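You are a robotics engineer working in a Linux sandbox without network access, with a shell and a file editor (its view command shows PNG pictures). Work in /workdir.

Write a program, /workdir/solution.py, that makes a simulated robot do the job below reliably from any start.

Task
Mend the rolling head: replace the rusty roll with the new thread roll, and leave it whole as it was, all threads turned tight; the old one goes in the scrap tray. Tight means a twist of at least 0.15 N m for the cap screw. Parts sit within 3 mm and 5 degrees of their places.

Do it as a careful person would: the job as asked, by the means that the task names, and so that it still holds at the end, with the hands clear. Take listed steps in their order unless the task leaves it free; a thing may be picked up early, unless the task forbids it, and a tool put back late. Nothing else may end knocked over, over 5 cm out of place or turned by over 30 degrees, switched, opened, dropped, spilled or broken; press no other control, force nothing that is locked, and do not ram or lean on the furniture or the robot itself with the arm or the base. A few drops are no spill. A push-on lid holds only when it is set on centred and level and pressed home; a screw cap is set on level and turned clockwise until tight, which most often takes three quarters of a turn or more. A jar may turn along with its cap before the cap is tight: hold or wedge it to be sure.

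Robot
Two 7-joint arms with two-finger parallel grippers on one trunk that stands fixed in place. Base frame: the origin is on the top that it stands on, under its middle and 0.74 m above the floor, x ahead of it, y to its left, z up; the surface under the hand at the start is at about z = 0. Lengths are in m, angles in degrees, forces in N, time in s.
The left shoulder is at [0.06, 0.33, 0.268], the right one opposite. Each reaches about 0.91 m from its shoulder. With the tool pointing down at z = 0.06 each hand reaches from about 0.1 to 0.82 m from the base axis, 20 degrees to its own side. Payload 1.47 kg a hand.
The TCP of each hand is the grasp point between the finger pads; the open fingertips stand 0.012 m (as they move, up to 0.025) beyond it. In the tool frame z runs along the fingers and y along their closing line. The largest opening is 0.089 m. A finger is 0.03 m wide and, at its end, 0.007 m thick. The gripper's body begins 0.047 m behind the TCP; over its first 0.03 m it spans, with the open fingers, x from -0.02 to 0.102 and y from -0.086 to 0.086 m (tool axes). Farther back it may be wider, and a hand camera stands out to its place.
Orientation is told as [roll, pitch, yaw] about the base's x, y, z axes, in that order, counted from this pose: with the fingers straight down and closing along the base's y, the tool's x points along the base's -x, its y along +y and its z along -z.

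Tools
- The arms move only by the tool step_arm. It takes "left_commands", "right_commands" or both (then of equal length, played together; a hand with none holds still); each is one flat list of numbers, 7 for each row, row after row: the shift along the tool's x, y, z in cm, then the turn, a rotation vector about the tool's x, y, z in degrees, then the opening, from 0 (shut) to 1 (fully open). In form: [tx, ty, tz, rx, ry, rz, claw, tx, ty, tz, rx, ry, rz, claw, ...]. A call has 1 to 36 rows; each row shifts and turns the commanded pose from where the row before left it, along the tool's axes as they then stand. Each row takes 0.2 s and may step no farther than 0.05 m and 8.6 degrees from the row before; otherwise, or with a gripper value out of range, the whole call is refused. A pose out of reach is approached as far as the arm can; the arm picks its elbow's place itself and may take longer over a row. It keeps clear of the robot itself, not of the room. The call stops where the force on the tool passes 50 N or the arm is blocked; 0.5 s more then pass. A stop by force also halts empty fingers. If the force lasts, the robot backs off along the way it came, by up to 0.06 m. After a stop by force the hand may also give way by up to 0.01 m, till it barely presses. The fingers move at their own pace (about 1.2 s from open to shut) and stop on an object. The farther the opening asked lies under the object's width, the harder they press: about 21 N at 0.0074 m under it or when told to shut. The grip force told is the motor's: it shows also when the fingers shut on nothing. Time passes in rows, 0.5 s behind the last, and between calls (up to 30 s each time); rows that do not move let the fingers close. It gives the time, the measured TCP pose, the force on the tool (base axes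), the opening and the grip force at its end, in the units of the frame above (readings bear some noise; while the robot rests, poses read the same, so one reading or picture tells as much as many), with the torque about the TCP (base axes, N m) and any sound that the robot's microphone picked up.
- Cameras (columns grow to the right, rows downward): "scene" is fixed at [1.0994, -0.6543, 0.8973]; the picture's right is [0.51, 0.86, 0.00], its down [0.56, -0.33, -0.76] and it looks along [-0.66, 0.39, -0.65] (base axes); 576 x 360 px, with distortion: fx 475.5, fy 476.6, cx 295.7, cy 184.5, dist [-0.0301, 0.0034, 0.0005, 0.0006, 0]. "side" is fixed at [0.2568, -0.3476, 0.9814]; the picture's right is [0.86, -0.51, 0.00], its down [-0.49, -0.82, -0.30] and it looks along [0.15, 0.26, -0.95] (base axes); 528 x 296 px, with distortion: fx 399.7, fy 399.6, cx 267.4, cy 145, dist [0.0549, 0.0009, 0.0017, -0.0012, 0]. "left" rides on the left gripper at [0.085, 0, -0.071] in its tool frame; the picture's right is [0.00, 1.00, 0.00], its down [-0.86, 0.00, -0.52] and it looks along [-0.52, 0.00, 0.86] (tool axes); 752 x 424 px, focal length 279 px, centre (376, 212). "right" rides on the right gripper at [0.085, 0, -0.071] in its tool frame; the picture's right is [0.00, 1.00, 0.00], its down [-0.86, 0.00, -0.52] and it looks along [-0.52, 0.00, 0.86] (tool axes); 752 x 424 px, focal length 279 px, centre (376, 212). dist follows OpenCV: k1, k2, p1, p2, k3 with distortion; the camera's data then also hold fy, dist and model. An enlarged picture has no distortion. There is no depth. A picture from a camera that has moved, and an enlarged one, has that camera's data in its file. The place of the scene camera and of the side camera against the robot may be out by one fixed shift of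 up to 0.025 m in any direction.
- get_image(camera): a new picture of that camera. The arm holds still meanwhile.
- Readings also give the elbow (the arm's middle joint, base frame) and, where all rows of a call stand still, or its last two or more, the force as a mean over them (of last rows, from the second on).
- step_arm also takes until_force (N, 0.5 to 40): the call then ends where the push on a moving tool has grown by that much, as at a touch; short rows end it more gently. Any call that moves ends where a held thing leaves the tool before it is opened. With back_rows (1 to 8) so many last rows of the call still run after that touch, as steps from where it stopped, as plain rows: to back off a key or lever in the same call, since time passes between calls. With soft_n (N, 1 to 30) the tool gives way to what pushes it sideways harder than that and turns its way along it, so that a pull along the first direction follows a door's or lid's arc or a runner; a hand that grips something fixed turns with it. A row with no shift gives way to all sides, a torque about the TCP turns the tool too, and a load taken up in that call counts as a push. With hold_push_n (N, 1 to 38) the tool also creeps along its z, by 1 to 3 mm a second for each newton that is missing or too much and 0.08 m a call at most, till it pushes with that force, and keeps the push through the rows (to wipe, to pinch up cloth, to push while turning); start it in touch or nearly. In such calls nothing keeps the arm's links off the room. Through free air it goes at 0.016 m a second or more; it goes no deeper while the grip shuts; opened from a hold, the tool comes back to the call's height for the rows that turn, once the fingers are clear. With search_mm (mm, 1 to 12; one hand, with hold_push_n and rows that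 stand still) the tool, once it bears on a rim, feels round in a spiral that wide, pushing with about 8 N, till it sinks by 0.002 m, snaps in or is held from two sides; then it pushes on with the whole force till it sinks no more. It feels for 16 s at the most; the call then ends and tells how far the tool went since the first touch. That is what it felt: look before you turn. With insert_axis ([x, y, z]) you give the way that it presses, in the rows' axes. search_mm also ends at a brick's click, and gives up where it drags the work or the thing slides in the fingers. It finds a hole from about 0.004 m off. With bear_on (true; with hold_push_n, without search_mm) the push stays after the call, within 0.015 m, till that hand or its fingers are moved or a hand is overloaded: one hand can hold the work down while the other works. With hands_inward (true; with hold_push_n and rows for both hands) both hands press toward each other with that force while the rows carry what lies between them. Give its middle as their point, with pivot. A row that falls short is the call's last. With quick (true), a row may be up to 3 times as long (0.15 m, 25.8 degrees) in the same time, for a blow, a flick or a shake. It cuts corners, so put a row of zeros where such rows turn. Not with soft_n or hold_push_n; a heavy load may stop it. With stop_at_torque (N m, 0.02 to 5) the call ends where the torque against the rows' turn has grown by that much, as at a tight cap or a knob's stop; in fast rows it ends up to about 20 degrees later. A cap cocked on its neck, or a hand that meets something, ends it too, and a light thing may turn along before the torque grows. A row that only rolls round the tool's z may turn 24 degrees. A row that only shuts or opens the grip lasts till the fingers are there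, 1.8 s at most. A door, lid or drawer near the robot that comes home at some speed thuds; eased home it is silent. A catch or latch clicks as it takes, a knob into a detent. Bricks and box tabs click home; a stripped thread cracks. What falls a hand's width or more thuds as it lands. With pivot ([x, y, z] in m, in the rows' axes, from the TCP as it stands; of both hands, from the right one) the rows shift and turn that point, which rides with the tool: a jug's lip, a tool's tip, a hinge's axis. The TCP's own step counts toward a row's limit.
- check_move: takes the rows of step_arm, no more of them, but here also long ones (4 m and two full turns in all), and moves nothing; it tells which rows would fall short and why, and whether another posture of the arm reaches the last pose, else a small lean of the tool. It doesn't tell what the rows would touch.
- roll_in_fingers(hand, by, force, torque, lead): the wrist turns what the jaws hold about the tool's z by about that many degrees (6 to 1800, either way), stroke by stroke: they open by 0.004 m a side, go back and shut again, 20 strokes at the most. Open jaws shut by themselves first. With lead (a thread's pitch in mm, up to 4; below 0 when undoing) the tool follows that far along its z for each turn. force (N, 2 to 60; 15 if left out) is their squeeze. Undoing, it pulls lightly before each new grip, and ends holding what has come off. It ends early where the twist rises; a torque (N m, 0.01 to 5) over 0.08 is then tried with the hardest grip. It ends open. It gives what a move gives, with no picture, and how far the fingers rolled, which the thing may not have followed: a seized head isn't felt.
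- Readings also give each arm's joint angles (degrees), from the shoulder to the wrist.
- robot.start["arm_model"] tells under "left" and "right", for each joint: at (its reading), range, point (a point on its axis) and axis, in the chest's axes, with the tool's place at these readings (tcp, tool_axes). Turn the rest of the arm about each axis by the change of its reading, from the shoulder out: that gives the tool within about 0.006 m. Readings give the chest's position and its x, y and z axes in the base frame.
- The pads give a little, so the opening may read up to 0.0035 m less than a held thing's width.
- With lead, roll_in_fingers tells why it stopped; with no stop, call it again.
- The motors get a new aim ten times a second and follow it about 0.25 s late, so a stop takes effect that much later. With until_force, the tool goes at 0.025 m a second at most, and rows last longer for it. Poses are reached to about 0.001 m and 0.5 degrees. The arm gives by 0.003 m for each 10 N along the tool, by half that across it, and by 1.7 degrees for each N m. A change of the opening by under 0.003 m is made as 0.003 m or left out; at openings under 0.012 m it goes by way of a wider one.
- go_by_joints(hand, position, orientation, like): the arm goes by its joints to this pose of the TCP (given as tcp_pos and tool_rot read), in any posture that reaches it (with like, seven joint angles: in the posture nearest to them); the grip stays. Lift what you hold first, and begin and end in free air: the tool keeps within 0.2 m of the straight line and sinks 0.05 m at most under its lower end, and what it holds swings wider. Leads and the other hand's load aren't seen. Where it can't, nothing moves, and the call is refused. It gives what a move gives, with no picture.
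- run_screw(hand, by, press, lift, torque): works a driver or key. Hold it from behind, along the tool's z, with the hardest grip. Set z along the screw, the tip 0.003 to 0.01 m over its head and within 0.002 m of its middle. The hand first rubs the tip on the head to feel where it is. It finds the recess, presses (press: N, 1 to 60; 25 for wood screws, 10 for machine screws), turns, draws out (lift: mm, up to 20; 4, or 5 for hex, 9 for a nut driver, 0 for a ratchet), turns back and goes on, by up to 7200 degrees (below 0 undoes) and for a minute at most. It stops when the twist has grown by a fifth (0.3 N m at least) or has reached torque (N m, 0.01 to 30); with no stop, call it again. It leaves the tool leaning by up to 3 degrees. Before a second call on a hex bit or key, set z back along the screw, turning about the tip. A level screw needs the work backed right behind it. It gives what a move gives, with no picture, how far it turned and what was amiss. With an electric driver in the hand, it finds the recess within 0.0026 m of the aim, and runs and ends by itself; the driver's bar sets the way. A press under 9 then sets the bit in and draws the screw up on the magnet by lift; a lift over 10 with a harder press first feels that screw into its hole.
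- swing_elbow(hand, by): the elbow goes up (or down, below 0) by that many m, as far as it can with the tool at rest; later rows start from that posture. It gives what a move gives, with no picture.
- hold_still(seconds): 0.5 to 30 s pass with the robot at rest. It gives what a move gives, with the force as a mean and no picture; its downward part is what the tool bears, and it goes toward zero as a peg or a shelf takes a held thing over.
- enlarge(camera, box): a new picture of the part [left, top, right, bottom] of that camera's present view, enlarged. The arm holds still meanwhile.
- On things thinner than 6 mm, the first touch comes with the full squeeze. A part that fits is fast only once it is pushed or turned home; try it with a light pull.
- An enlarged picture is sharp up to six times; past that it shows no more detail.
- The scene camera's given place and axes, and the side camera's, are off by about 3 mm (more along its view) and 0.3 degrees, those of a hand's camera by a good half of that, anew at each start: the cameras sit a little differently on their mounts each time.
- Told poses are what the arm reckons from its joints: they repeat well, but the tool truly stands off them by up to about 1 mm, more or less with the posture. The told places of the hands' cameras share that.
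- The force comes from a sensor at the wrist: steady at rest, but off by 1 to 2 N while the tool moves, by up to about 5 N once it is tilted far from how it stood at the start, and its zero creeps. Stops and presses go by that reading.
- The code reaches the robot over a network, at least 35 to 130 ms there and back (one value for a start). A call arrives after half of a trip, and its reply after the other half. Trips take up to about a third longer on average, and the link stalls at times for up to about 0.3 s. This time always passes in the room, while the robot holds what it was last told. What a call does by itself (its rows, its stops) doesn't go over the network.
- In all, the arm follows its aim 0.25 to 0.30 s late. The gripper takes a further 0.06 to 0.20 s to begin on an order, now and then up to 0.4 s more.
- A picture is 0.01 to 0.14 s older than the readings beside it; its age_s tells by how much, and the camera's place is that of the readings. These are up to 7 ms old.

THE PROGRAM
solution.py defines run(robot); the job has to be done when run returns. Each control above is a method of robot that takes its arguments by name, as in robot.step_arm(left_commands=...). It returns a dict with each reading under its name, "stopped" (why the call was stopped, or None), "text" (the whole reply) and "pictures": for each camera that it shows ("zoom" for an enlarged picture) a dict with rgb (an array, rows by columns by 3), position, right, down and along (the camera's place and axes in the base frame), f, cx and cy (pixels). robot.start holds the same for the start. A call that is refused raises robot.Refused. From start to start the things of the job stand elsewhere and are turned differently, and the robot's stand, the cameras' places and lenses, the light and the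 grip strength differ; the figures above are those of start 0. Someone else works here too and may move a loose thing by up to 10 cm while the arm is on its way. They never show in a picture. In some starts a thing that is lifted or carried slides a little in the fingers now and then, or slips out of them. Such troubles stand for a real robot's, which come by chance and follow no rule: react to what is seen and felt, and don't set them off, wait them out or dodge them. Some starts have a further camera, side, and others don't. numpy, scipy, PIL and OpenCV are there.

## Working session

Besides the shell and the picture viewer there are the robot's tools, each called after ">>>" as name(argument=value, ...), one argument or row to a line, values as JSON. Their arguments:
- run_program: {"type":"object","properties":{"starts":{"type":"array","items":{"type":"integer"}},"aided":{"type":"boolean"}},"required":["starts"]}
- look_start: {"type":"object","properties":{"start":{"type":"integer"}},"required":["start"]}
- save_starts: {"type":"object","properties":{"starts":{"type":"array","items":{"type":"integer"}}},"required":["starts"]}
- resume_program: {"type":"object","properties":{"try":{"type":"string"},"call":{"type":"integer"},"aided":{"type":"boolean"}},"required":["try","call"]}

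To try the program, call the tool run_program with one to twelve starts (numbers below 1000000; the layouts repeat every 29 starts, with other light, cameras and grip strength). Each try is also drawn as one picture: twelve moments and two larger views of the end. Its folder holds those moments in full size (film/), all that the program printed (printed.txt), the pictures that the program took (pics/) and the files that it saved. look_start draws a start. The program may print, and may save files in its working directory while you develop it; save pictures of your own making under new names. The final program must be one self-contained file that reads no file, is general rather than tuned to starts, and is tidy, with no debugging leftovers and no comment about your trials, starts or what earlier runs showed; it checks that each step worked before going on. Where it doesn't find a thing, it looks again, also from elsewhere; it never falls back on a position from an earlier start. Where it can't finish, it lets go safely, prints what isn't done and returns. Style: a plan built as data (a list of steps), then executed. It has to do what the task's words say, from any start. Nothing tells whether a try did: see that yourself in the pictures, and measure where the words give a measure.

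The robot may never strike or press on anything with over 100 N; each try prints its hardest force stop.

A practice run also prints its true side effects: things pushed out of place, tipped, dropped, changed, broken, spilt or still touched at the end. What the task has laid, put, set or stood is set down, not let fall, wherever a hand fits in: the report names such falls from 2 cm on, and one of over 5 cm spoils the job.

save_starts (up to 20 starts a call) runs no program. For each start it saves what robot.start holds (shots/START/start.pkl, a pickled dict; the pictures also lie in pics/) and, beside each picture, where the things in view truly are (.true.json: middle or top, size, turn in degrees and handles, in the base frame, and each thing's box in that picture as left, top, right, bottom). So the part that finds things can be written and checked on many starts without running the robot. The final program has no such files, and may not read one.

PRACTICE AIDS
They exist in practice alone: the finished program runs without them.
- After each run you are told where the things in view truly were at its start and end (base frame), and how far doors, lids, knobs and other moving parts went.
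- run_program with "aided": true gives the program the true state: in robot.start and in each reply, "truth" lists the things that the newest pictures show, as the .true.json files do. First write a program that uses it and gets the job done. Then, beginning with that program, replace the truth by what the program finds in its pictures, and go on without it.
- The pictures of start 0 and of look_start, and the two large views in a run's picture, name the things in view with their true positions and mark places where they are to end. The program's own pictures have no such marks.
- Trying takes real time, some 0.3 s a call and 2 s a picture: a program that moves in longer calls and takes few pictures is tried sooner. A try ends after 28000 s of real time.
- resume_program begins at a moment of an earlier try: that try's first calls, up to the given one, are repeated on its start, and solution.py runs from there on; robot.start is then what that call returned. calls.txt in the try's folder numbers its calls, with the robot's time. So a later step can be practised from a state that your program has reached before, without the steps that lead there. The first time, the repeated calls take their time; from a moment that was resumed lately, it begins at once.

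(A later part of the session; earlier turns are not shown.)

>>> run_program(
  starts=[9,4,6,8,12,16,21,13,15,22],
  aided=true,
)

```text
start 9: the program ran to its end; ended at 67 s after 73 calls; force stops 0; side effects: head key is still touched; picture: runs/015_start9/film.png
truly, at the start (base frame, m): thread roll middle [0.036, -0.128, 0.013], turned -88.0 degrees; bronze thrust washer middle [0.169, -0.15, 0.073], turned -90.0 degrees; thread roll middle [0.215, -0.177, 0.057], turned -90.0 degrees; thread roll middle [0.215, -0.123, 0.057], turned -90.0 degrees; bronze thrust washer middle [0.215, -0.123, 0.073], turned -90.0 degrees; front plate middle [0.192, -0.15, 0.089], turned -90.0 degrees; cap screw middle [0.169, -0.15, 0.082], turned -90.0 degrees; cap screw middle [0.216, -0.177, 0.082], turned -90.0 degrees; cap screw middle [0.215, -0.123, 0.082], turned -90.0 degrees; rusty roll middle [0.169, -0.15, 0.057], turned -90.0 degrees; scrap tray top [0.169, 0.093, 0.004], turned -58.0 degrees; leaflet middle [0.508, -0.097, 0.133], turned -92.0 degrees; tee handled hex key middle [0.23, -0.355, 0.058], turned -90.0 degrees; scrap tray middle [0.169, 0.093, 0.015], turned -58.0 degrees
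truly, at the end (base frame, m): thread roll middle [0.036, -0.128, 0.013], turned -88.0 degrees; bronze thrust washer middle [0.169, -0.15, 0.073], turned -90.0 degrees; thread roll middle [0.215, -0.177, 0.057], turned -90.0 degrees; bronze thrust washer middle [0.215, -0.177, 0.073], turned -90.0 degrees; thread roll middle [0.215, -0.123, 0.057], turned -90.0 degrees; bronze thrust washer middle [0.215, -0.123, 0.073], turned -90.0 degrees; front plate middle [0.192, -0.15, 0.089], turned -90.0 degrees; cap screw middle [0.169, -0.15, 0.082], turned -90.0 degrees; cap screw middle [0.216, -0.177, 0.082], turned -90.0 degrees; cap screw middle [0.215, -0.123, 0.082], turned -90.0 degrees; rusty roll middle [0.169, -0.15, 0.057], turned -90.0 degrees; scrap tray top [0.169, 0.093, 0.004], turned -58.0 degrees; tee handled hex key middle [0.23, -0.355, 0.179], turned -90.0 degrees; leaflet middle [0.508, -0.097, 0.133], turned -92.0 degrees

start 4: the program ran to its end; ended at 69 s after 74 calls; force stops 0; side effects: head key is still touched; picture: runs/015_start4/film.png
truly, at the start (base frame, m): thread roll middle [0.326, 0.192, 0.013], turned 141.0 degrees; bronze thrust washer middle [0.226, 0.057, 0.073], turned -135.0 degrees; thread roll middle [0.239, 0.005, 0.057], turned -135.0 degrees; bronze thrust washer middle [0.239, 0.005, 0.073], turned -135.0 degrees; thread roll middle [0.277, 0.043, 0.057], turned -135.0 degrees; bronze thrust washer middle [0.277, 0.043, 0.073], turned -135.0 degrees; front plate middle [0.242, 0.041, 0.089], turned -135.0 degrees; cap screw middle [0.226, 0.057, 0.082], turned -135.0 degrees; cap screw middle [0.239, 0.005, 0.082], turned -135.0 degrees; cap screw middle [0.277, 0.043, 0.082], turned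 -135.0 degrees; rusty roll middle [0.226, 0.057, 0.057], turned -135.0 degrees; scrap tray top [0.466, 0.162, 0.004], turned -135.0 degrees; leaflet middle [0.481, -0.07, 0.133], turned -136.0 degrees; scrap tray middle [0.466, 0.162, 0.015], turned -135.0 degrees; tee handled hex key middle [0.124, -0.131, 0.058], turned -135.0 degrees
truly, at the end (base frame, m): thread roll middle [0.326, 0.192, 0.013], turned 141.0 degrees; bronze thrust washer middle [0.226, 0.057, 0.073], turned -135.0 degrees; thread roll middle [0.239, 0.005, 0.057], turned -135.0 degrees; bronze thrust washer middle [0.239, 0.005, 0.073], turned -135.0 degrees; thread roll middle [0.277, 0.043, 0.057], turned -135.0 degrees; front plate middle [0.242, 0.041, 0.089], turned -135.0 degrees; cap screw middle [0.226, 0.057, 0.082], turned -135.0 degrees; cap screw middle [0.239, 0.005, 0.082], turned -135.0 degrees; cap screw middle [0.277, 0.043, 0.082], turned -135.0 degrees; rusty roll middle [0.226, 0.057, 0.057], turned -135.0 degrees; scrap tray top [0.466, 0.162, 0.004], turned -135.0 degrees; tee handled hex key middle [0.123, -0.131, 0.121], turned -135.0 degrees; leaflet middle [0.481, -0.07, 0.133], turned -136.0 degrees

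start 6: the program ran to its end; ended at 82 s after 75 calls; force stops 0; side effects: head key is still touched; picture: runs/015_start6/film.png
truly, at the start (base frame, m): thread roll middle [0.425, 0.211, 0.013], turned -44.0 degrees; bronze thrust washer middle [0.296, 0.128, 0.073], turned -135.0 degrees; thread roll middle [0.31, 0.076, 0.057], turned -135.0 degrees; bronze thrust washer middle [0.31, 0.076, 0.073], turned -135.0 degrees; thread roll middle [0.348, 0.114, 0.057], turned -135.0 degrees; bronze thrust washer middle [0.348, 0.114, 0.073], turned -135.0 degrees; front plate middle [0.313, 0.111, 0.089], turned -135.0 degrees; cap screw middle [0.296, 0.128, 0.082], turned -135.0 degrees; cap screw middle [0.31, 0.076, 0.082], turned -135.0 degrees; cap screw middle [0.348, 0.114, 0.082], turned -135.0 degrees; rusty roll middle [0.296, 0.128, 0.057], turned -135.0 degrees; scrap tray top [0.315, 0.326, 0.004], turned 34.0 degrees; tee handled hex key middle [0.194, -0.06, 0.058], turned -135.0 degrees; scrap tray middle [0.315, 0.326, 0.015], turned 34.0 degrees; leaflet middle [0.594, -0.046, 0.133], turned -137.0 degrees
truly, at the end (base frame, m): thread roll middle [0.425, 0.211, 0.013], turned -44.0 degrees; bronze thrust washer middle [0.296, 0.128, 0.073], turned -135.0 degrees; thread roll middle [0.31, 0.076, 0.057], turned -135.0 degrees; bronze thrust washer middle [0.31, 0.076, 0.073], turned -135.0 degrees; thread roll middle [0.348, 0.114, 0.057], turned -135.0 degrees; bronze thrust washer middle [0.348, 0.114, 0.073], turned -135.0 degrees; front plate middle [0.313, 0.111, 0.089], turned -135.0 degrees; cap screw middle [0.296, 0.128, 0.082], turned -135.0 degrees; cap screw middle [0.31, 0.076, 0.082], turned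 -135.0 degrees; cap screw middle [0.348, 0.114, 0.082], turned -135.0 degrees; rusty roll middle [0.296, 0.128, 0.057], turned -135.0 degrees; scrap tray top [0.315, 0.326, 0.004], turned 34.0 degrees; tee handled hex key middle [0.193, -0.06, 0.179], turned -135.0 degrees; leaflet middle [0.594, -0.046, 0.133], turned -137.0 degrees

start 8: the program ran to its end; ended at 86 s after 75 calls; force stops 0; side effects: head key is still touched; picture: runs/015_start8/film.png
truly, at the start (base frame, m): thread roll middle [0.362, 0.318, 0.013], turned -173.0 degrees; bronze thrust washer middle [0.296, 0.199, 0.073], turned -135.0 degrees; thread roll middle [0.31, 0.147, 0.057], turned -135.0 degrees; bronze thrust washer middle [0.31, 0.147, 0.073], turned -135.0 degrees; thread roll middle [0.348, 0.185, 0.057], turned -135.0 degrees; bronze thrust washer middle [0.348, 0.185, 0.073], turned -135.0 degrees; front plate middle [0.313, 0.182, 0.089], turned -135.0 degrees; cap screw middle [0.296, 0.199, 0.082], turned -135.0 degrees; cap screw middle [0.31, 0.147, 0.082], turned -135.0 degrees; cap screw middle [0.348, 0.185, 0.082], turned -135.0 degrees; rusty roll middle [0.296, 0.199, 0.057], turned -135.0 degrees; scrap tray top [0.55, 0.279, 0.004], turned -155.0 degrees; leaflet middle [0.409, -0.082, 0.133], turned -152.0 degrees; tee handled hex key middle [0.194, 0.011, 0.058], turned -135.0 degrees; scrap tray middle [0.55, 0.279, 0.015], turned -155.0 degrees
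truly, at the end (base frame, m): thread roll middle [0.362, 0.318, 0.013], turned -173.0 degrees; bronze thrust washer middle [0.296, 0.199, 0.073], turned -135.0 degrees; thread roll middle [0.31, 0.147, 0.057], turned -135.0 degrees; bronze thrust washer middle [0.31, 0.147, 0.073], turned -135.0 degrees; thread roll middle [0.348, 0.185, 0.057], turned -135.0 degrees; bronze thrust washer middle [0.348, 0.185, 0.073], turned -135.0 degrees; front plate middle [0.313, 0.182, 0.089], turned -135.0 degrees; cap screw middle [0.296, 0.199, 0.082], turned -135.0 degrees; cap screw middle [0.31, 0.147, 0.082], turned -135.0 degrees; cap screw middle [0.348, 0.185, 0.082], turned -135.0 degrees; rusty roll middle [0.296, 0.199, 0.057], turned -135.0 degrees; scrap tray top [0.55, 0.279, 0.004], turned -155.0 degrees; tee handled hex key middle [0.194, 0.01, 0.173], turned -135.0 degrees; leaflet middle [0.409, -0.082, 0.133], turned -152.0 degrees

start 12: the program ran to its end; ended at 67 s after 73 calls; force stops 0; side effects: head key is still touched; picture: runs/015_start12/film.png
truly, at the start (base frame, m): thread roll middle [0.146, -0.121, 0.013], turned -167.0 degrees; bronze thrust washer middle [0.367, -0.199, 0.073], turned -45.0 degrees; thread roll middle [0.419, -0.185, 0.057], turned -45.0 degrees; bronze thrust washer middle [0.419, -0.185, 0.073], turned -45.0 degrees; thread roll middle [0.381, -0.147, 0.057], turned -45.0 degrees; bronze thrust washer middle [0.381, -0.147, 0.073], turned -45.0 degrees; front plate middle [0.383, -0.182, 0.089], turned -45.0 degrees; cap screw middle [0.367, -0.199, 0.082], turned -45.0 degrees; cap screw middle [0.419, -0.185, 0.082], turned -45.0 degrees; cap screw middle [0.381, -0.147, 0.082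], turned -45.0 degrees; rusty roll middle [0.367, -0.199, 0.057], turned -45.0 degrees; scrap tray top [0.247, -0.031, 0.004], turned -74.0 degrees; tee handled hex key middle [0.555, -0.301, 0.058], turned -45.0 degrees; scrap tray middle [0.247, -0.031, 0.015], turned -74.0 degrees; leaflet middle [0.603, -0.052, 0.133], turned -43.0 degrees
truly, at the end (base frame, m): thread roll middle [0.146, -0.121, 0.013], turned -167.0 degrees; bronze thrust washer middle [0.367, -0.199, 0.073], turned -45.0 degrees; thread roll middle [0.419, -0.185, 0.057], turned -45.0 degrees; bronze thrust washer middle [0.419, -0.185, 0.073], turned -45.0 degrees; thread roll middle [0.381, -0.147, 0.057], turned -45.0 degrees; bronze thrust washer middle [0.381, -0.147, 0.073], turned -45.0 degrees; front plate middle [0.383, -0.182, 0.089], turned -45.0 degrees; cap screw middle [0.367, -0.199, 0.082], turned -45.0 degrees; cap screw middle [0.419, -0.185, 0.082], turned -45.0 degrees; cap screw middle [0.381, -0.147, 0.082], turned -45.0 degrees; rusty roll middle [0.367, -0.199, 0.057], turned -45.0 degrees; scrap tray top [0.247, -0.031, 0.004], turned -74.0 degrees; tee handled hex key middle [0.554, -0.3, 0.172], turned -45.0 degrees; leaflet middle [0.603, -0.052, 0.133], turned -43.0 degrees

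start 16: the program ran to its end; ended at 61 s after 73 calls; force stops 0; side effects: head key is still touched; picture: runs/015_start16/film.png
truly, at the start (base frame, m): thread roll middle [0.468, -0.06, 0.013], turned 95.0 degrees; bronze thrust washer middle [0.367, -0.199, 0.073], turned -45.0 degrees; thread roll middle [0.419, -0.185, 0.057], turned -45.0 degrees; bronze thrust washer middle [0.419, -0.185, 0.073], turned -45.0 degrees; thread roll middle [0.381, -0.147, 0.057], turned -45.0 degrees; bronze thrust washer middle [0.381, -0.147, 0.073], turned -45.0 degrees; front plate middle [0.383, -0.182, 0.089], turned -45.0 degrees; cap screw middle [0.367, -0.199, 0.082], turned -45.0 degrees; cap screw middle [0.419, -0.185, 0.082], turned -45.0 degrees; cap screw middle [0.381, -0.147, 0.082], turned -45.0 degrees; rusty roll middle [0.367, -0.199, 0.057], turned -45.0 degrees; scrap tray top [0.201, -0.082, 0.004], turned 121.0 degrees; tee handled hex key middle [0.555, -0.301, 0.058], turned -45.0 degrees; leaflet middle [0.645, -0.017, 0.133], turned -43.0 degrees; scrap tray middle [0.201, -0.082, 0.015], turned 121.0 degrees
truly, at the end (base frame, m): thread roll middle [0.468, -0.06, 0.013], turned 95.0 degrees; bronze thrust washer middle [0.367, -0.199, 0.073], turned -45.0 degrees; thread roll middle [0.419, -0.185, 0.057], turned -45.0 degrees; bronze thrust washer middle [0.419, -0.185, 0.073], turned -45.0 degrees; thread roll middle [0.381, -0.147, 0.057], turned -45.0 degrees; bronze thrust washer middle [0.381, -0.147, 0.073], turned -45.0 degrees; front plate middle [0.383, -0.182, 0.089], turned -45.0 degrees; cap screw middle [0.367, -0.199, 0.082], turned -45.0 degrees; cap screw middle [0.419, -0.185, 0.082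], turned -45.0 degrees; cap screw middle [0.381, -0.147, 0.082], turned -45.0 degrees; rusty roll middle [0.367, -0.199, 0.057], turned -45.0 degrees; scrap tray top [0.201, -0.082, 0.004], turned 121.0 degrees; tee handled hex key middle [0.541, -0.288, 0.148], turned -45.0 degrees; leaflet middle [0.645, -0.017, 0.133], turned -43.0 degrees

start 21: the program ran to its end; ended at 64 s after 73 calls; force stops 0; side effects: head key is still touched; picture: runs/015_start21/film.png
truly, at the start (base frame, m): thread roll middle [0.484, -0.202, 0.013], turned 44.0 degrees; bronze thrust washer middle [0.332, -0.234, 0.073], turned -45.0 degrees; thread roll middle [0.383, -0.22, 0.057], turned -45.0 degrees; bronze thrust washer middle [0.383, -0.22, 0.073], turned -45.0 degrees; thread roll middle [0.346, -0.182, 0.057], turned -45.0 degrees; bronze thrust washer middle [0.346, -0.182, 0.073], turned -45.0 degrees; front plate middle [0.348, -0.218, 0.089], turned -45.0 degrees; cap screw middle [0.332, -0.234, 0.082], turned -45.0 degrees; cap screw middle [0.383, -0.22, 0.082], turned -45.0 degrees; cap screw middle [0.346, -0.182, 0.082], turned -45.0 degrees; rusty roll middle [0.332, -0.234, 0.057], turned -45.0 degrees; scrap tray top [0.205, -0.085, 0.004], turned 79.0 degrees; leaflet middle [0.593, -0.026, 0.133], turned -45.0 degrees; tee handled hex key middle [0.52, -0.336, 0.058], turned -45.0 degrees; scrap tray middle [0.205, -0.085, 0.015], turned 79.0 degrees
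truly, at the end (base frame, m): thread roll middle [0.484, -0.202, 0.013], turned 44.0 degrees; bronze thrust washer middle [0.332, -0.234, 0.073], turned -45.0 degrees; thread roll middle [0.383, -0.22, 0.057], turned -45.0 degrees; bronze thrust washer middle [0.383, -0.22, 0.073], turned -45.0 degrees; thread roll middle [0.346, -0.182, 0.057], turned -45.0 degrees; bronze thrust washer middle [0.346, -0.182, 0.073], turned -45.0 degrees; front plate middle [0.348, -0.218, 0.089], turned -45.0 degrees; cap screw middle [0.332, -0.234, 0.082], turned -45.0 degrees; cap screw middle [0.383, -0.22, 0.082], turned -45.0 degrees; cap screw middle [0.346, -0.182, 0.082], turned -45.0 degrees; rusty roll middle [0.332, -0.234, 0.057], turned -45.0 degrees; scrap tray top [0.205, -0.085, 0.004], turned 79.0 degrees; tee handled hex key middle [0.521, -0.336, 0.178], turned -45.0 degrees; leaflet middle [0.593, -0.026, 0.133], turned -45.0 degrees

start 13: the program ran to its end; ended at 78 s after 74 calls; force stops 0; side effects: head key is still touched; picture: runs/015_start13/film.png
truly, at the start (base frame, m): thread roll middle [0.283, 0.214, 0.013], turned -166.0 degrees; bronze thrust washer middle [0.226, 0.057, 0.073], turned -135.0 degrees; thread roll middle [0.239, 0.005, 0.057], turned -135.0 degrees; thread roll middle [0.277, 0.043, 0.057], turned -135.0 degrees; bronze thrust washer middle [0.277, 0.043, 0.073], turned -135.0 degrees; front plate middle [0.242, 0.041, 0.089], turned -135.0 degrees; cap screw middle [0.226, 0.057, 0.082], turned -135.0 degrees; cap screw middle [0.239, 0.005, 0.082], turned -135.0 degrees; cap screw middle [0.277, 0.043, 0.082], turned -135.0 degrees; rusty roll middle [0.226, 0.057, 0.057], turned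 -135.0 degrees; scrap tray top [0.388, 0.155, 0.004], turned 138.0 degrees; leaflet middle [0.521, -0.067, 0.133], turned -143.0 degrees; tee handled hex key middle [0.124, -0.131, 0.058], turned -135.0 degrees; scrap tray middle [0.388, 0.155, 0.015], turned 138.0 degrees
truly, at the end (base frame, m): thread roll middle [0.283, 0.214, 0.013], turned -166.0 degrees; bronze thrust washer middle [0.226, 0.057, 0.073], turned -135.0 degrees; thread roll middle [0.239, 0.005, 0.057], turned -135.0 degrees; bronze thrust washer middle [0.239, 0.005, 0.073], turned -135.0 degrees; thread roll middle [0.277, 0.043, 0.057], turned -135.0 degrees; bronze thrust washer middle [0.277, 0.043, 0.073], turned -135.0 degrees; front plate middle [0.242, 0.041, 0.089], turned -135.0 degrees; cap screw middle [0.226, 0.057, 0.082], turned -135.0 degrees; cap screw middle [0.239, 0.005, 0.082], turned -135.0 degrees; cap screw middle [0.277, 0.043, 0.082], turned -135.0 degrees; rusty roll middle [0.226, 0.057, 0.057], turned -135.0 degrees; scrap tray top [0.388, 0.155, 0.004], turned 138.0 degrees; tee handled hex key middle [0.161, -0.099, 0.173], turned -130.0 degrees; leaflet middle [0.521, -0.067, 0.133], turned -143.0 degrees; scrap tray middle [0.388, 0.155, 0.015], turned 138.0 degrees

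start 15: the program ran to its end; ended at 82 s after 75 calls; force stops 0; side effects: head key is still touched; picture: runs/015_start15/film.png
truly, at the start (base frame, m): thread roll middle [0.353, 0.299, 0.013], turned -76.0 degrees; bronze thrust washer middle [0.296, 0.128, 0.073], turned -135.0 degrees; thread roll middle [0.31, 0.076, 0.057], turned -135.0 degrees; bronze thrust washer middle [0.31, 0.076, 0.073], turned -135.0 degrees; thread roll middle [0.348, 0.114, 0.057], turned -135.0 degrees; bronze thrust washer middle [0.348, 0.114, 0.073], turned -135.0 degrees; front plate middle [0.313, 0.111, 0.089], turned -135.0 degrees; cap screw middle [0.296, 0.128, 0.082], turned -135.0 degrees; cap screw middle [0.31, 0.076, 0.082], turned -135.0 degrees; cap screw middle [0.348, 0.114, 0.082], turned -135.0 degrees; rusty roll middle [0.296, 0.128, 0.057], turned -135.0 degrees; scrap tray top [0.479, 0.193, 0.004], turned 176.0 degrees; tee handled hex key middle [0.194, -0.06, 0.058], turned -135.0 degrees; leaflet middle [0.598, -0.047, 0.133], turned -137.0 degrees; scrap tray middle [0.479, 0.193, 0.015], turned 176.0 degrees
truly, at the end (base frame, m): thread roll middle [0.353, 0.299, 0.013], turned -76.0 degrees; bronze thrust washer middle [0.296, 0.128, 0.073], turned -135.0 degrees; thread roll middle [0.31, 0.076, 0.057], turned -135.0 degrees; bronze thrust washer middle [0.31, 0.076, 0.073], turned -135.0 degrees; thread roll middle [0.348, 0.114, 0.057], turned -135.0 degrees; bronze thrust washer middle [0.348, 0.114, 0.073], turned -135.0 degrees; front plate middle [0.313, 0.111, 0.089], turned -135.0 degrees; cap screw middle [0.296, 0.128, 0.082], turned -135.0 degrees; cap screw middle [0.31, 0.076, 0.082], turned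 -135.0 degrees; cap screw middle [0.348, 0.114, 0.082], turned -135.0 degrees; rusty roll middle [0.296, 0.128, 0.057], turned -135.0 degrees; scrap tray top [0.479, 0.193, 0.004], turned 176.0 degrees; tee handled hex key middle [0.194, -0.061, 0.175], turned -135.0 degrees; leaflet middle [0.598, -0.047, 0.133], turned -137.0 degrees; scrap tray middle [0.479, 0.193, 0.015], turned 176.0 degrees

start 22: the program ran to its end; ended at 84 s after 75 calls; force stops 0; side effects: head key is still touched; picture: runs/015_start22/film.png
truly, at the start (base frame, m): thread roll middle [0.207, 0.233, 0.013], turned 64.0 degrees; bronze thrust washer middle [0.296, 0.199, 0.073], turned -135.0 degrees; thread roll middle [0.31, 0.147, 0.057], turned -135.0 degrees; bronze thrust washer middle [0.31, 0.147, 0.073], turned -135.0 degrees; thread roll middle [0.348, 0.185, 0.057], turned -135.0 degrees; bronze thrust washer middle [0.348, 0.185, 0.073], turned -135.0 degrees; front plate middle [0.313, 0.182, 0.089], turned -135.0 degrees; cap screw middle [0.296, 0.199, 0.082], turned -135.0 degrees; cap screw middle [0.31, 0.147, 0.082], turned -135.0 degrees; cap screw middle [0.348, 0.185, 0.082], turned -135.0 degrees; rusty roll middle [0.296, 0.199, 0.057], turned -135.0 degrees; scrap tray top [0.272, 0.414, 0.004], turned -64.0 degrees; leaflet middle [0.455, -0.018, 0.133], turned -152.0 degrees; tee handled hex key middle [0.194, 0.011, 0.058], turned -135.0 degrees; scrap tray middle [0.272, 0.414, 0.015], turned -64.0 degrees
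truly, at the end (base frame, m): thread roll middle [0.207, 0.233, 0.013], turned 64.0 degrees; bronze thrust washer middle [0.296, 0.199, 0.073], turned -135.0 degrees; thread roll middle [0.31, 0.147, 0.057], turned -135.0 degrees; bronze thrust washer middle [0.31, 0.147, 0.073], turned -135.0 degrees; thread roll middle [0.348, 0.185, 0.057], turned -135.0 degrees; bronze thrust washer middle [0.348, 0.185, 0.073], turned -135.0 degrees; front plate middle [0.313, 0.182, 0.089], turned -135.0 degrees; cap screw middle [0.296, 0.199, 0.082], turned -135.0 degrees; cap screw middle [0.31, 0.147, 0.082], turned -135.0 degrees; cap screw middle [0.348, 0.185, 0.082], turned -135.0 degrees; rusty roll middle [0.296, 0.199, 0.057], turned -135.0 degrees; scrap tray top [0.272, 0.414, 0.004], turned -64.0 degrees; tee handled hex key middle [0.194, 0.011, 0.178], turned -135.0 degrees; leaflet middle [0.455, -0.018, 0.133], turned -152.0 degrees
```

```bash
cd /workdir; for d in $(ls -d runs/015*); do echo $d; grep -v '^park\|^head\|^key t [0-9.]* pos' $d/log.txt | cut -c1-320 | awk '/^key t/{printf "%s %s%s |", $3,$4,$5; g=$7; if (NF>7) print; next}{print}END{print " grip",g}'; done; grep -h '^park' runs/015_start9/log.txt runs/015_start4/log.txt| sed 's/ cmd \[[^]]*\]//; s/ F \[.*gap/ gap/'
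```

```text
runs/015_start12
40.9 (99,0) |43.0 (100,1) |45.8 (99,1) |48.5 (99,1) |50.5 (100,0) |53.3 (106,0) |56.1 (106,1) |58.9 (106,0) |61.7 (106,0) |64.4 (106,1) | grip 27.8
runs/015_start13
SHORT left [ 0.124 -0.131  0.183] 127.09622437314975 0.016 left hand out of reach, approached as far as the arm can: row 6 (row 6: the arm would meet the other arm; short by 0.017 m and 1.0 degrees) | left joints allow a turn about the tool's z of: [120.0, 0.0]
56.1 (99,1) |SHORT left [0.247 0.035 0.222] 127.09622437314975 0.204 left hand out of reach, approached as far as the arm can: row 1 (row 1: the arm would meet the other arm; short by 0.029 m and 3.0 degrees) | left joints allow a turn about the tool's z of: [120.0, 0.0]
57.4 (98,1) |SHORT left [ 0.124 -0.131  0.223] 127.09622437314975 0.051 left hand out of reach, approached as far as the arm can: row 1 (row 1: the arm would meet the other arm; short by 0.026 m and 1.0 degrees) | left joints allow a turn about the tool's z of: [120.0, 0.0]
58.6 (99,1) |62.4 (100,0) |SHORT left [ 0.124 -0.131  0.223] 127.09622437314975 0.048 left hand out of reach, approached as far as the arm can: row 5 (row 5: the arm would meet the other arm; short by 0.011 m and 1.0 degrees) | left joints allow a turn about the tool's z of: [170.0, -10.0]
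64.5 (99,0) |66.7 (100,0) |SHORT left [ 0.124 -0.131  0.223] 127.09622437314975 0.049 left hand out of reach, approached as far as the arm can: row 5 (row 5: the arm would meet the other arm; short by 0.011 m and 1.0 degrees) | left joints allow a turn about the tool's z of: [170.0, -220.0]
68.9 (99,0) |71.3 (100,0) |SHORT left [ 0.124 -0.131  0.223] 127.09622437314975 0.049 left hand out of reach, approached as far as the arm can: row 5 (row 5: the arm would meet the other arm; short by 0.011 m and 1.0 degrees) | left joints allow a turn about the tool's z of: [170.0, -220.0]
73.4 (99,0) |75.5 (99,0) |SHORT left [ 0.124 -0.131  0.223] 127.09622437314975 0.048 left hand out of reach, approached as far as the arm can: row 5 (row 5: the arm would meet the other arm; short by 0.011 m and 1.0 degrees) | left joints allow a turn about the tool's z of: [170.0, -220.0]
 grip 27.7
runs/015_start15
60.1 (100,1) |62.2 (100,1) |64.4 (99,0) |66.6 (100,1) |69.0 (100,0) |71.1 (99,0) |73.2 (99,0) |75.3 (99,0) |77.4 (103,0) |79.6 (103,0) | grip 21.7
runs/015_start16
39.4 (118,1) |41.6 (118,1) |43.7 (116,1) |45.8 (118,1) |47.8 (118,2) |50.0 (118,1) |52.1 (117,1) |54.1 (124,2) |56.9 (132,18) |58.9 (126,5) |SHORT right [ 0.555 -0.301  0.223] 131.64711010360992 0.008 right joints allow a turn about the tool's z of: [120.0, -260.0]
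 grip 20.7
runs/015_start21
40.6 (99,0) |42.7 (99,0) |44.7 (100,0) |46.8 (99,0) |49.5 (99,0) |51.5 (99,0) |54.2 (99,0) |56.9 (100,0) |59.6 (99,0) |62.3 (100,0) | grip 27.9
runs/015_start22
59.0 (99,0) |61.0 (99,0) |63.7 (99,0) |66.4 (99,0) |69.1 (98,0) |71.8 (99,0) |74.5 (99,0) |77.2 (99,0) |80.0 (98,0) |81.9 (99,0) | grip 24.8
runs/015_start4
SHORT left [ 0.124 -0.131  0.183] 127.09622437314975 0.027 left hand out of reach, approached as far as the arm can: row 6 (row 6: the arm would meet the other arm; short by 0.027 m and 1.0 degrees) | left joints allow a turn about the tool's z of: [110.0, 0.0]
55.8 (99,0) |SHORT left [0.247 0.035 0.222] 127.09622437314975 0.214 left hand out of reach, approached as far as the arm can: row 1 (row 1: the arm would meet the other arm; short by 0.039 m and 4.0 degrees) | left joints allow a turn about the tool's z of: [120.0, 0.0]
57.0 (99,0) |SHORT left [ 0.124 -0.131  0.223] 127.09622437314975 0.057 left hand out of reach, approached as far as the arm can: row 1 (row 1: the arm would meet the other arm; short by 0.029 m and 0.0 degrees) | left joints allow a turn about the tool's z of: [120.0, 0.0]
58.3 (99,0) |SHORT left [0.247 0.035 0.222] 127.09622437314975 0.214 left hand out of reach, approached as far as the arm can: row 1 (row 1: the arm would meet the other arm; short by 0.039 m and 4.0 degrees) | left joints allow a turn about the tool's z of: [120.0, 0.0]
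59.6 (99,0) |SHORT left [ 0.124 -0.131  0.223] 127.09622437314975 0.057 left hand out of reach, approached as far as the arm can: row 1 (row 1: the arm would meet the other arm; short by 0.029 m and 0.0 degrees) | left joints allow a turn about the tool's z of: [120.0, 0.0]
60.9 (99,0) |SHORT left [0.247 0.035 0.222] 127.09622437314975 0.214 left hand out of reach, approached as far as the arm can: row 1 (row 1: the arm would meet the other arm; short by 0.039 m and 4.0 degrees) | left joints allow a turn about the tool's z of: [120.0, 0.0]
62.1 (99,0) |SHORT left [ 0.124 -0.131  0.223] 127.09622437314975 0.057 left hand out of reach, approached as far as the arm can: row 1 (row 1: the arm would meet the other arm; short by 0.029 m and 0.0 degrees) | left joints allow a turn about the tool's z of: [120.0, 0.0]
63.4 (99,0) |SHORT left [0.247 0.035 0.222] 127.09622437314975 0.214 left hand out of reach, approached as far as the arm can: row 1 (row 1: the arm would meet the other arm; short by 0.039 m and 4.0 degrees) | left joints allow a turn about the tool's z of: [120.0, 0.0]
64.7 (99,0) |SHORT left [ 0.124 -0.131  0.223] 127.09622437314975 0.057 left hand out of reach, approached as far as the arm can: row 1 (row 1: the arm would meet the other arm; short by 0.029 m and 0.0 degrees) | left joints allow a turn about the tool's z of: [120.0, 0.0]
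66.0 (99,0) |SHORT left [0.247 0.035 0.222] 127.09622437314975 0.214 left hand out of reach, approached as far as the arm can: row 1 (row 1: the arm would meet the other arm; short by 0.039 m and 4.0 degrees) | left joints allow a turn about the tool's z of: [120.0, 0.0]
67.3 (99,0) |SHORT left [ 0.124 -0.131  0.223] 127.09622437314975 0.057 left hand out of reach, approached as far as the arm can: row 1 (row 1: the arm would meet the other arm; short by 0.029 m and 0.0 degrees) | left joints allow a turn about the tool's z of: [120.0, 0.0]
 grip 28.2
runs/015_start6
60.8 (99,1) |62.8 (98,0) |64.9 (99,0) |66.9 (98,0) |68.9 (99,0) |71.0 (99,1) |73.1 (99,0) |75.3 (99,0) |77.5 (99,0) |79.6 (98,0) | grip 28.0
runs/015_start8
61.8 (99,0) |63.9 (104,0) |66.8 (103,0) |68.9 (104,0) |71.0 (104,1) |73.2 (103,0) |75.3 (103,0) |78.2 (103,0) |81.1 (104,1) |84.0 (104,0) | grip 28.3
runs/015_start9
41.8 (98,0) |44.2 (99,1) |46.6 (98,0) |49.1 (98,0) |51.8 (98,0) |54.4 (99,0) |57.0 (99,1) |59.5 (99,0) |62.1 (98,0) |64.6 (98,0) | grip 27.0
park t 3.0 pos [0.2899, -0.3291, 0.5493] rot [0.0, -0.1, 45.2] gap 0.0889 gf 0.1 J [-39.6, -32.2, 17.7, 86.7, 11.4, 123.8, 116.7]
park t 12.7 pos [0.2895, 0.33, 0.5507] rot [0.2, -0.3, -44.9] gap 0.0889 gf 0.0 J [-26.3, -30.5, 12.1, 86.8, 7.5, 122.6, 123.3]
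park t 2.8 pos [0.2889, 0.3305, 0.5491] rot [-0.2, -0.2, 44.8] gap 0.0888 gf 0.1 J [49.4, -34.4, -21.0, 86.6, -14.5, 124.9, -111.8]
park t 25.7 pos [0.2897, -0.3289, 0.5521] rot [-0.3, -0.1, 45.0] gap 0.0888 gf 0.0 J [-26.2, -30.4, 12.3, 86.4, 7.3, 122.8, 123.5]
```

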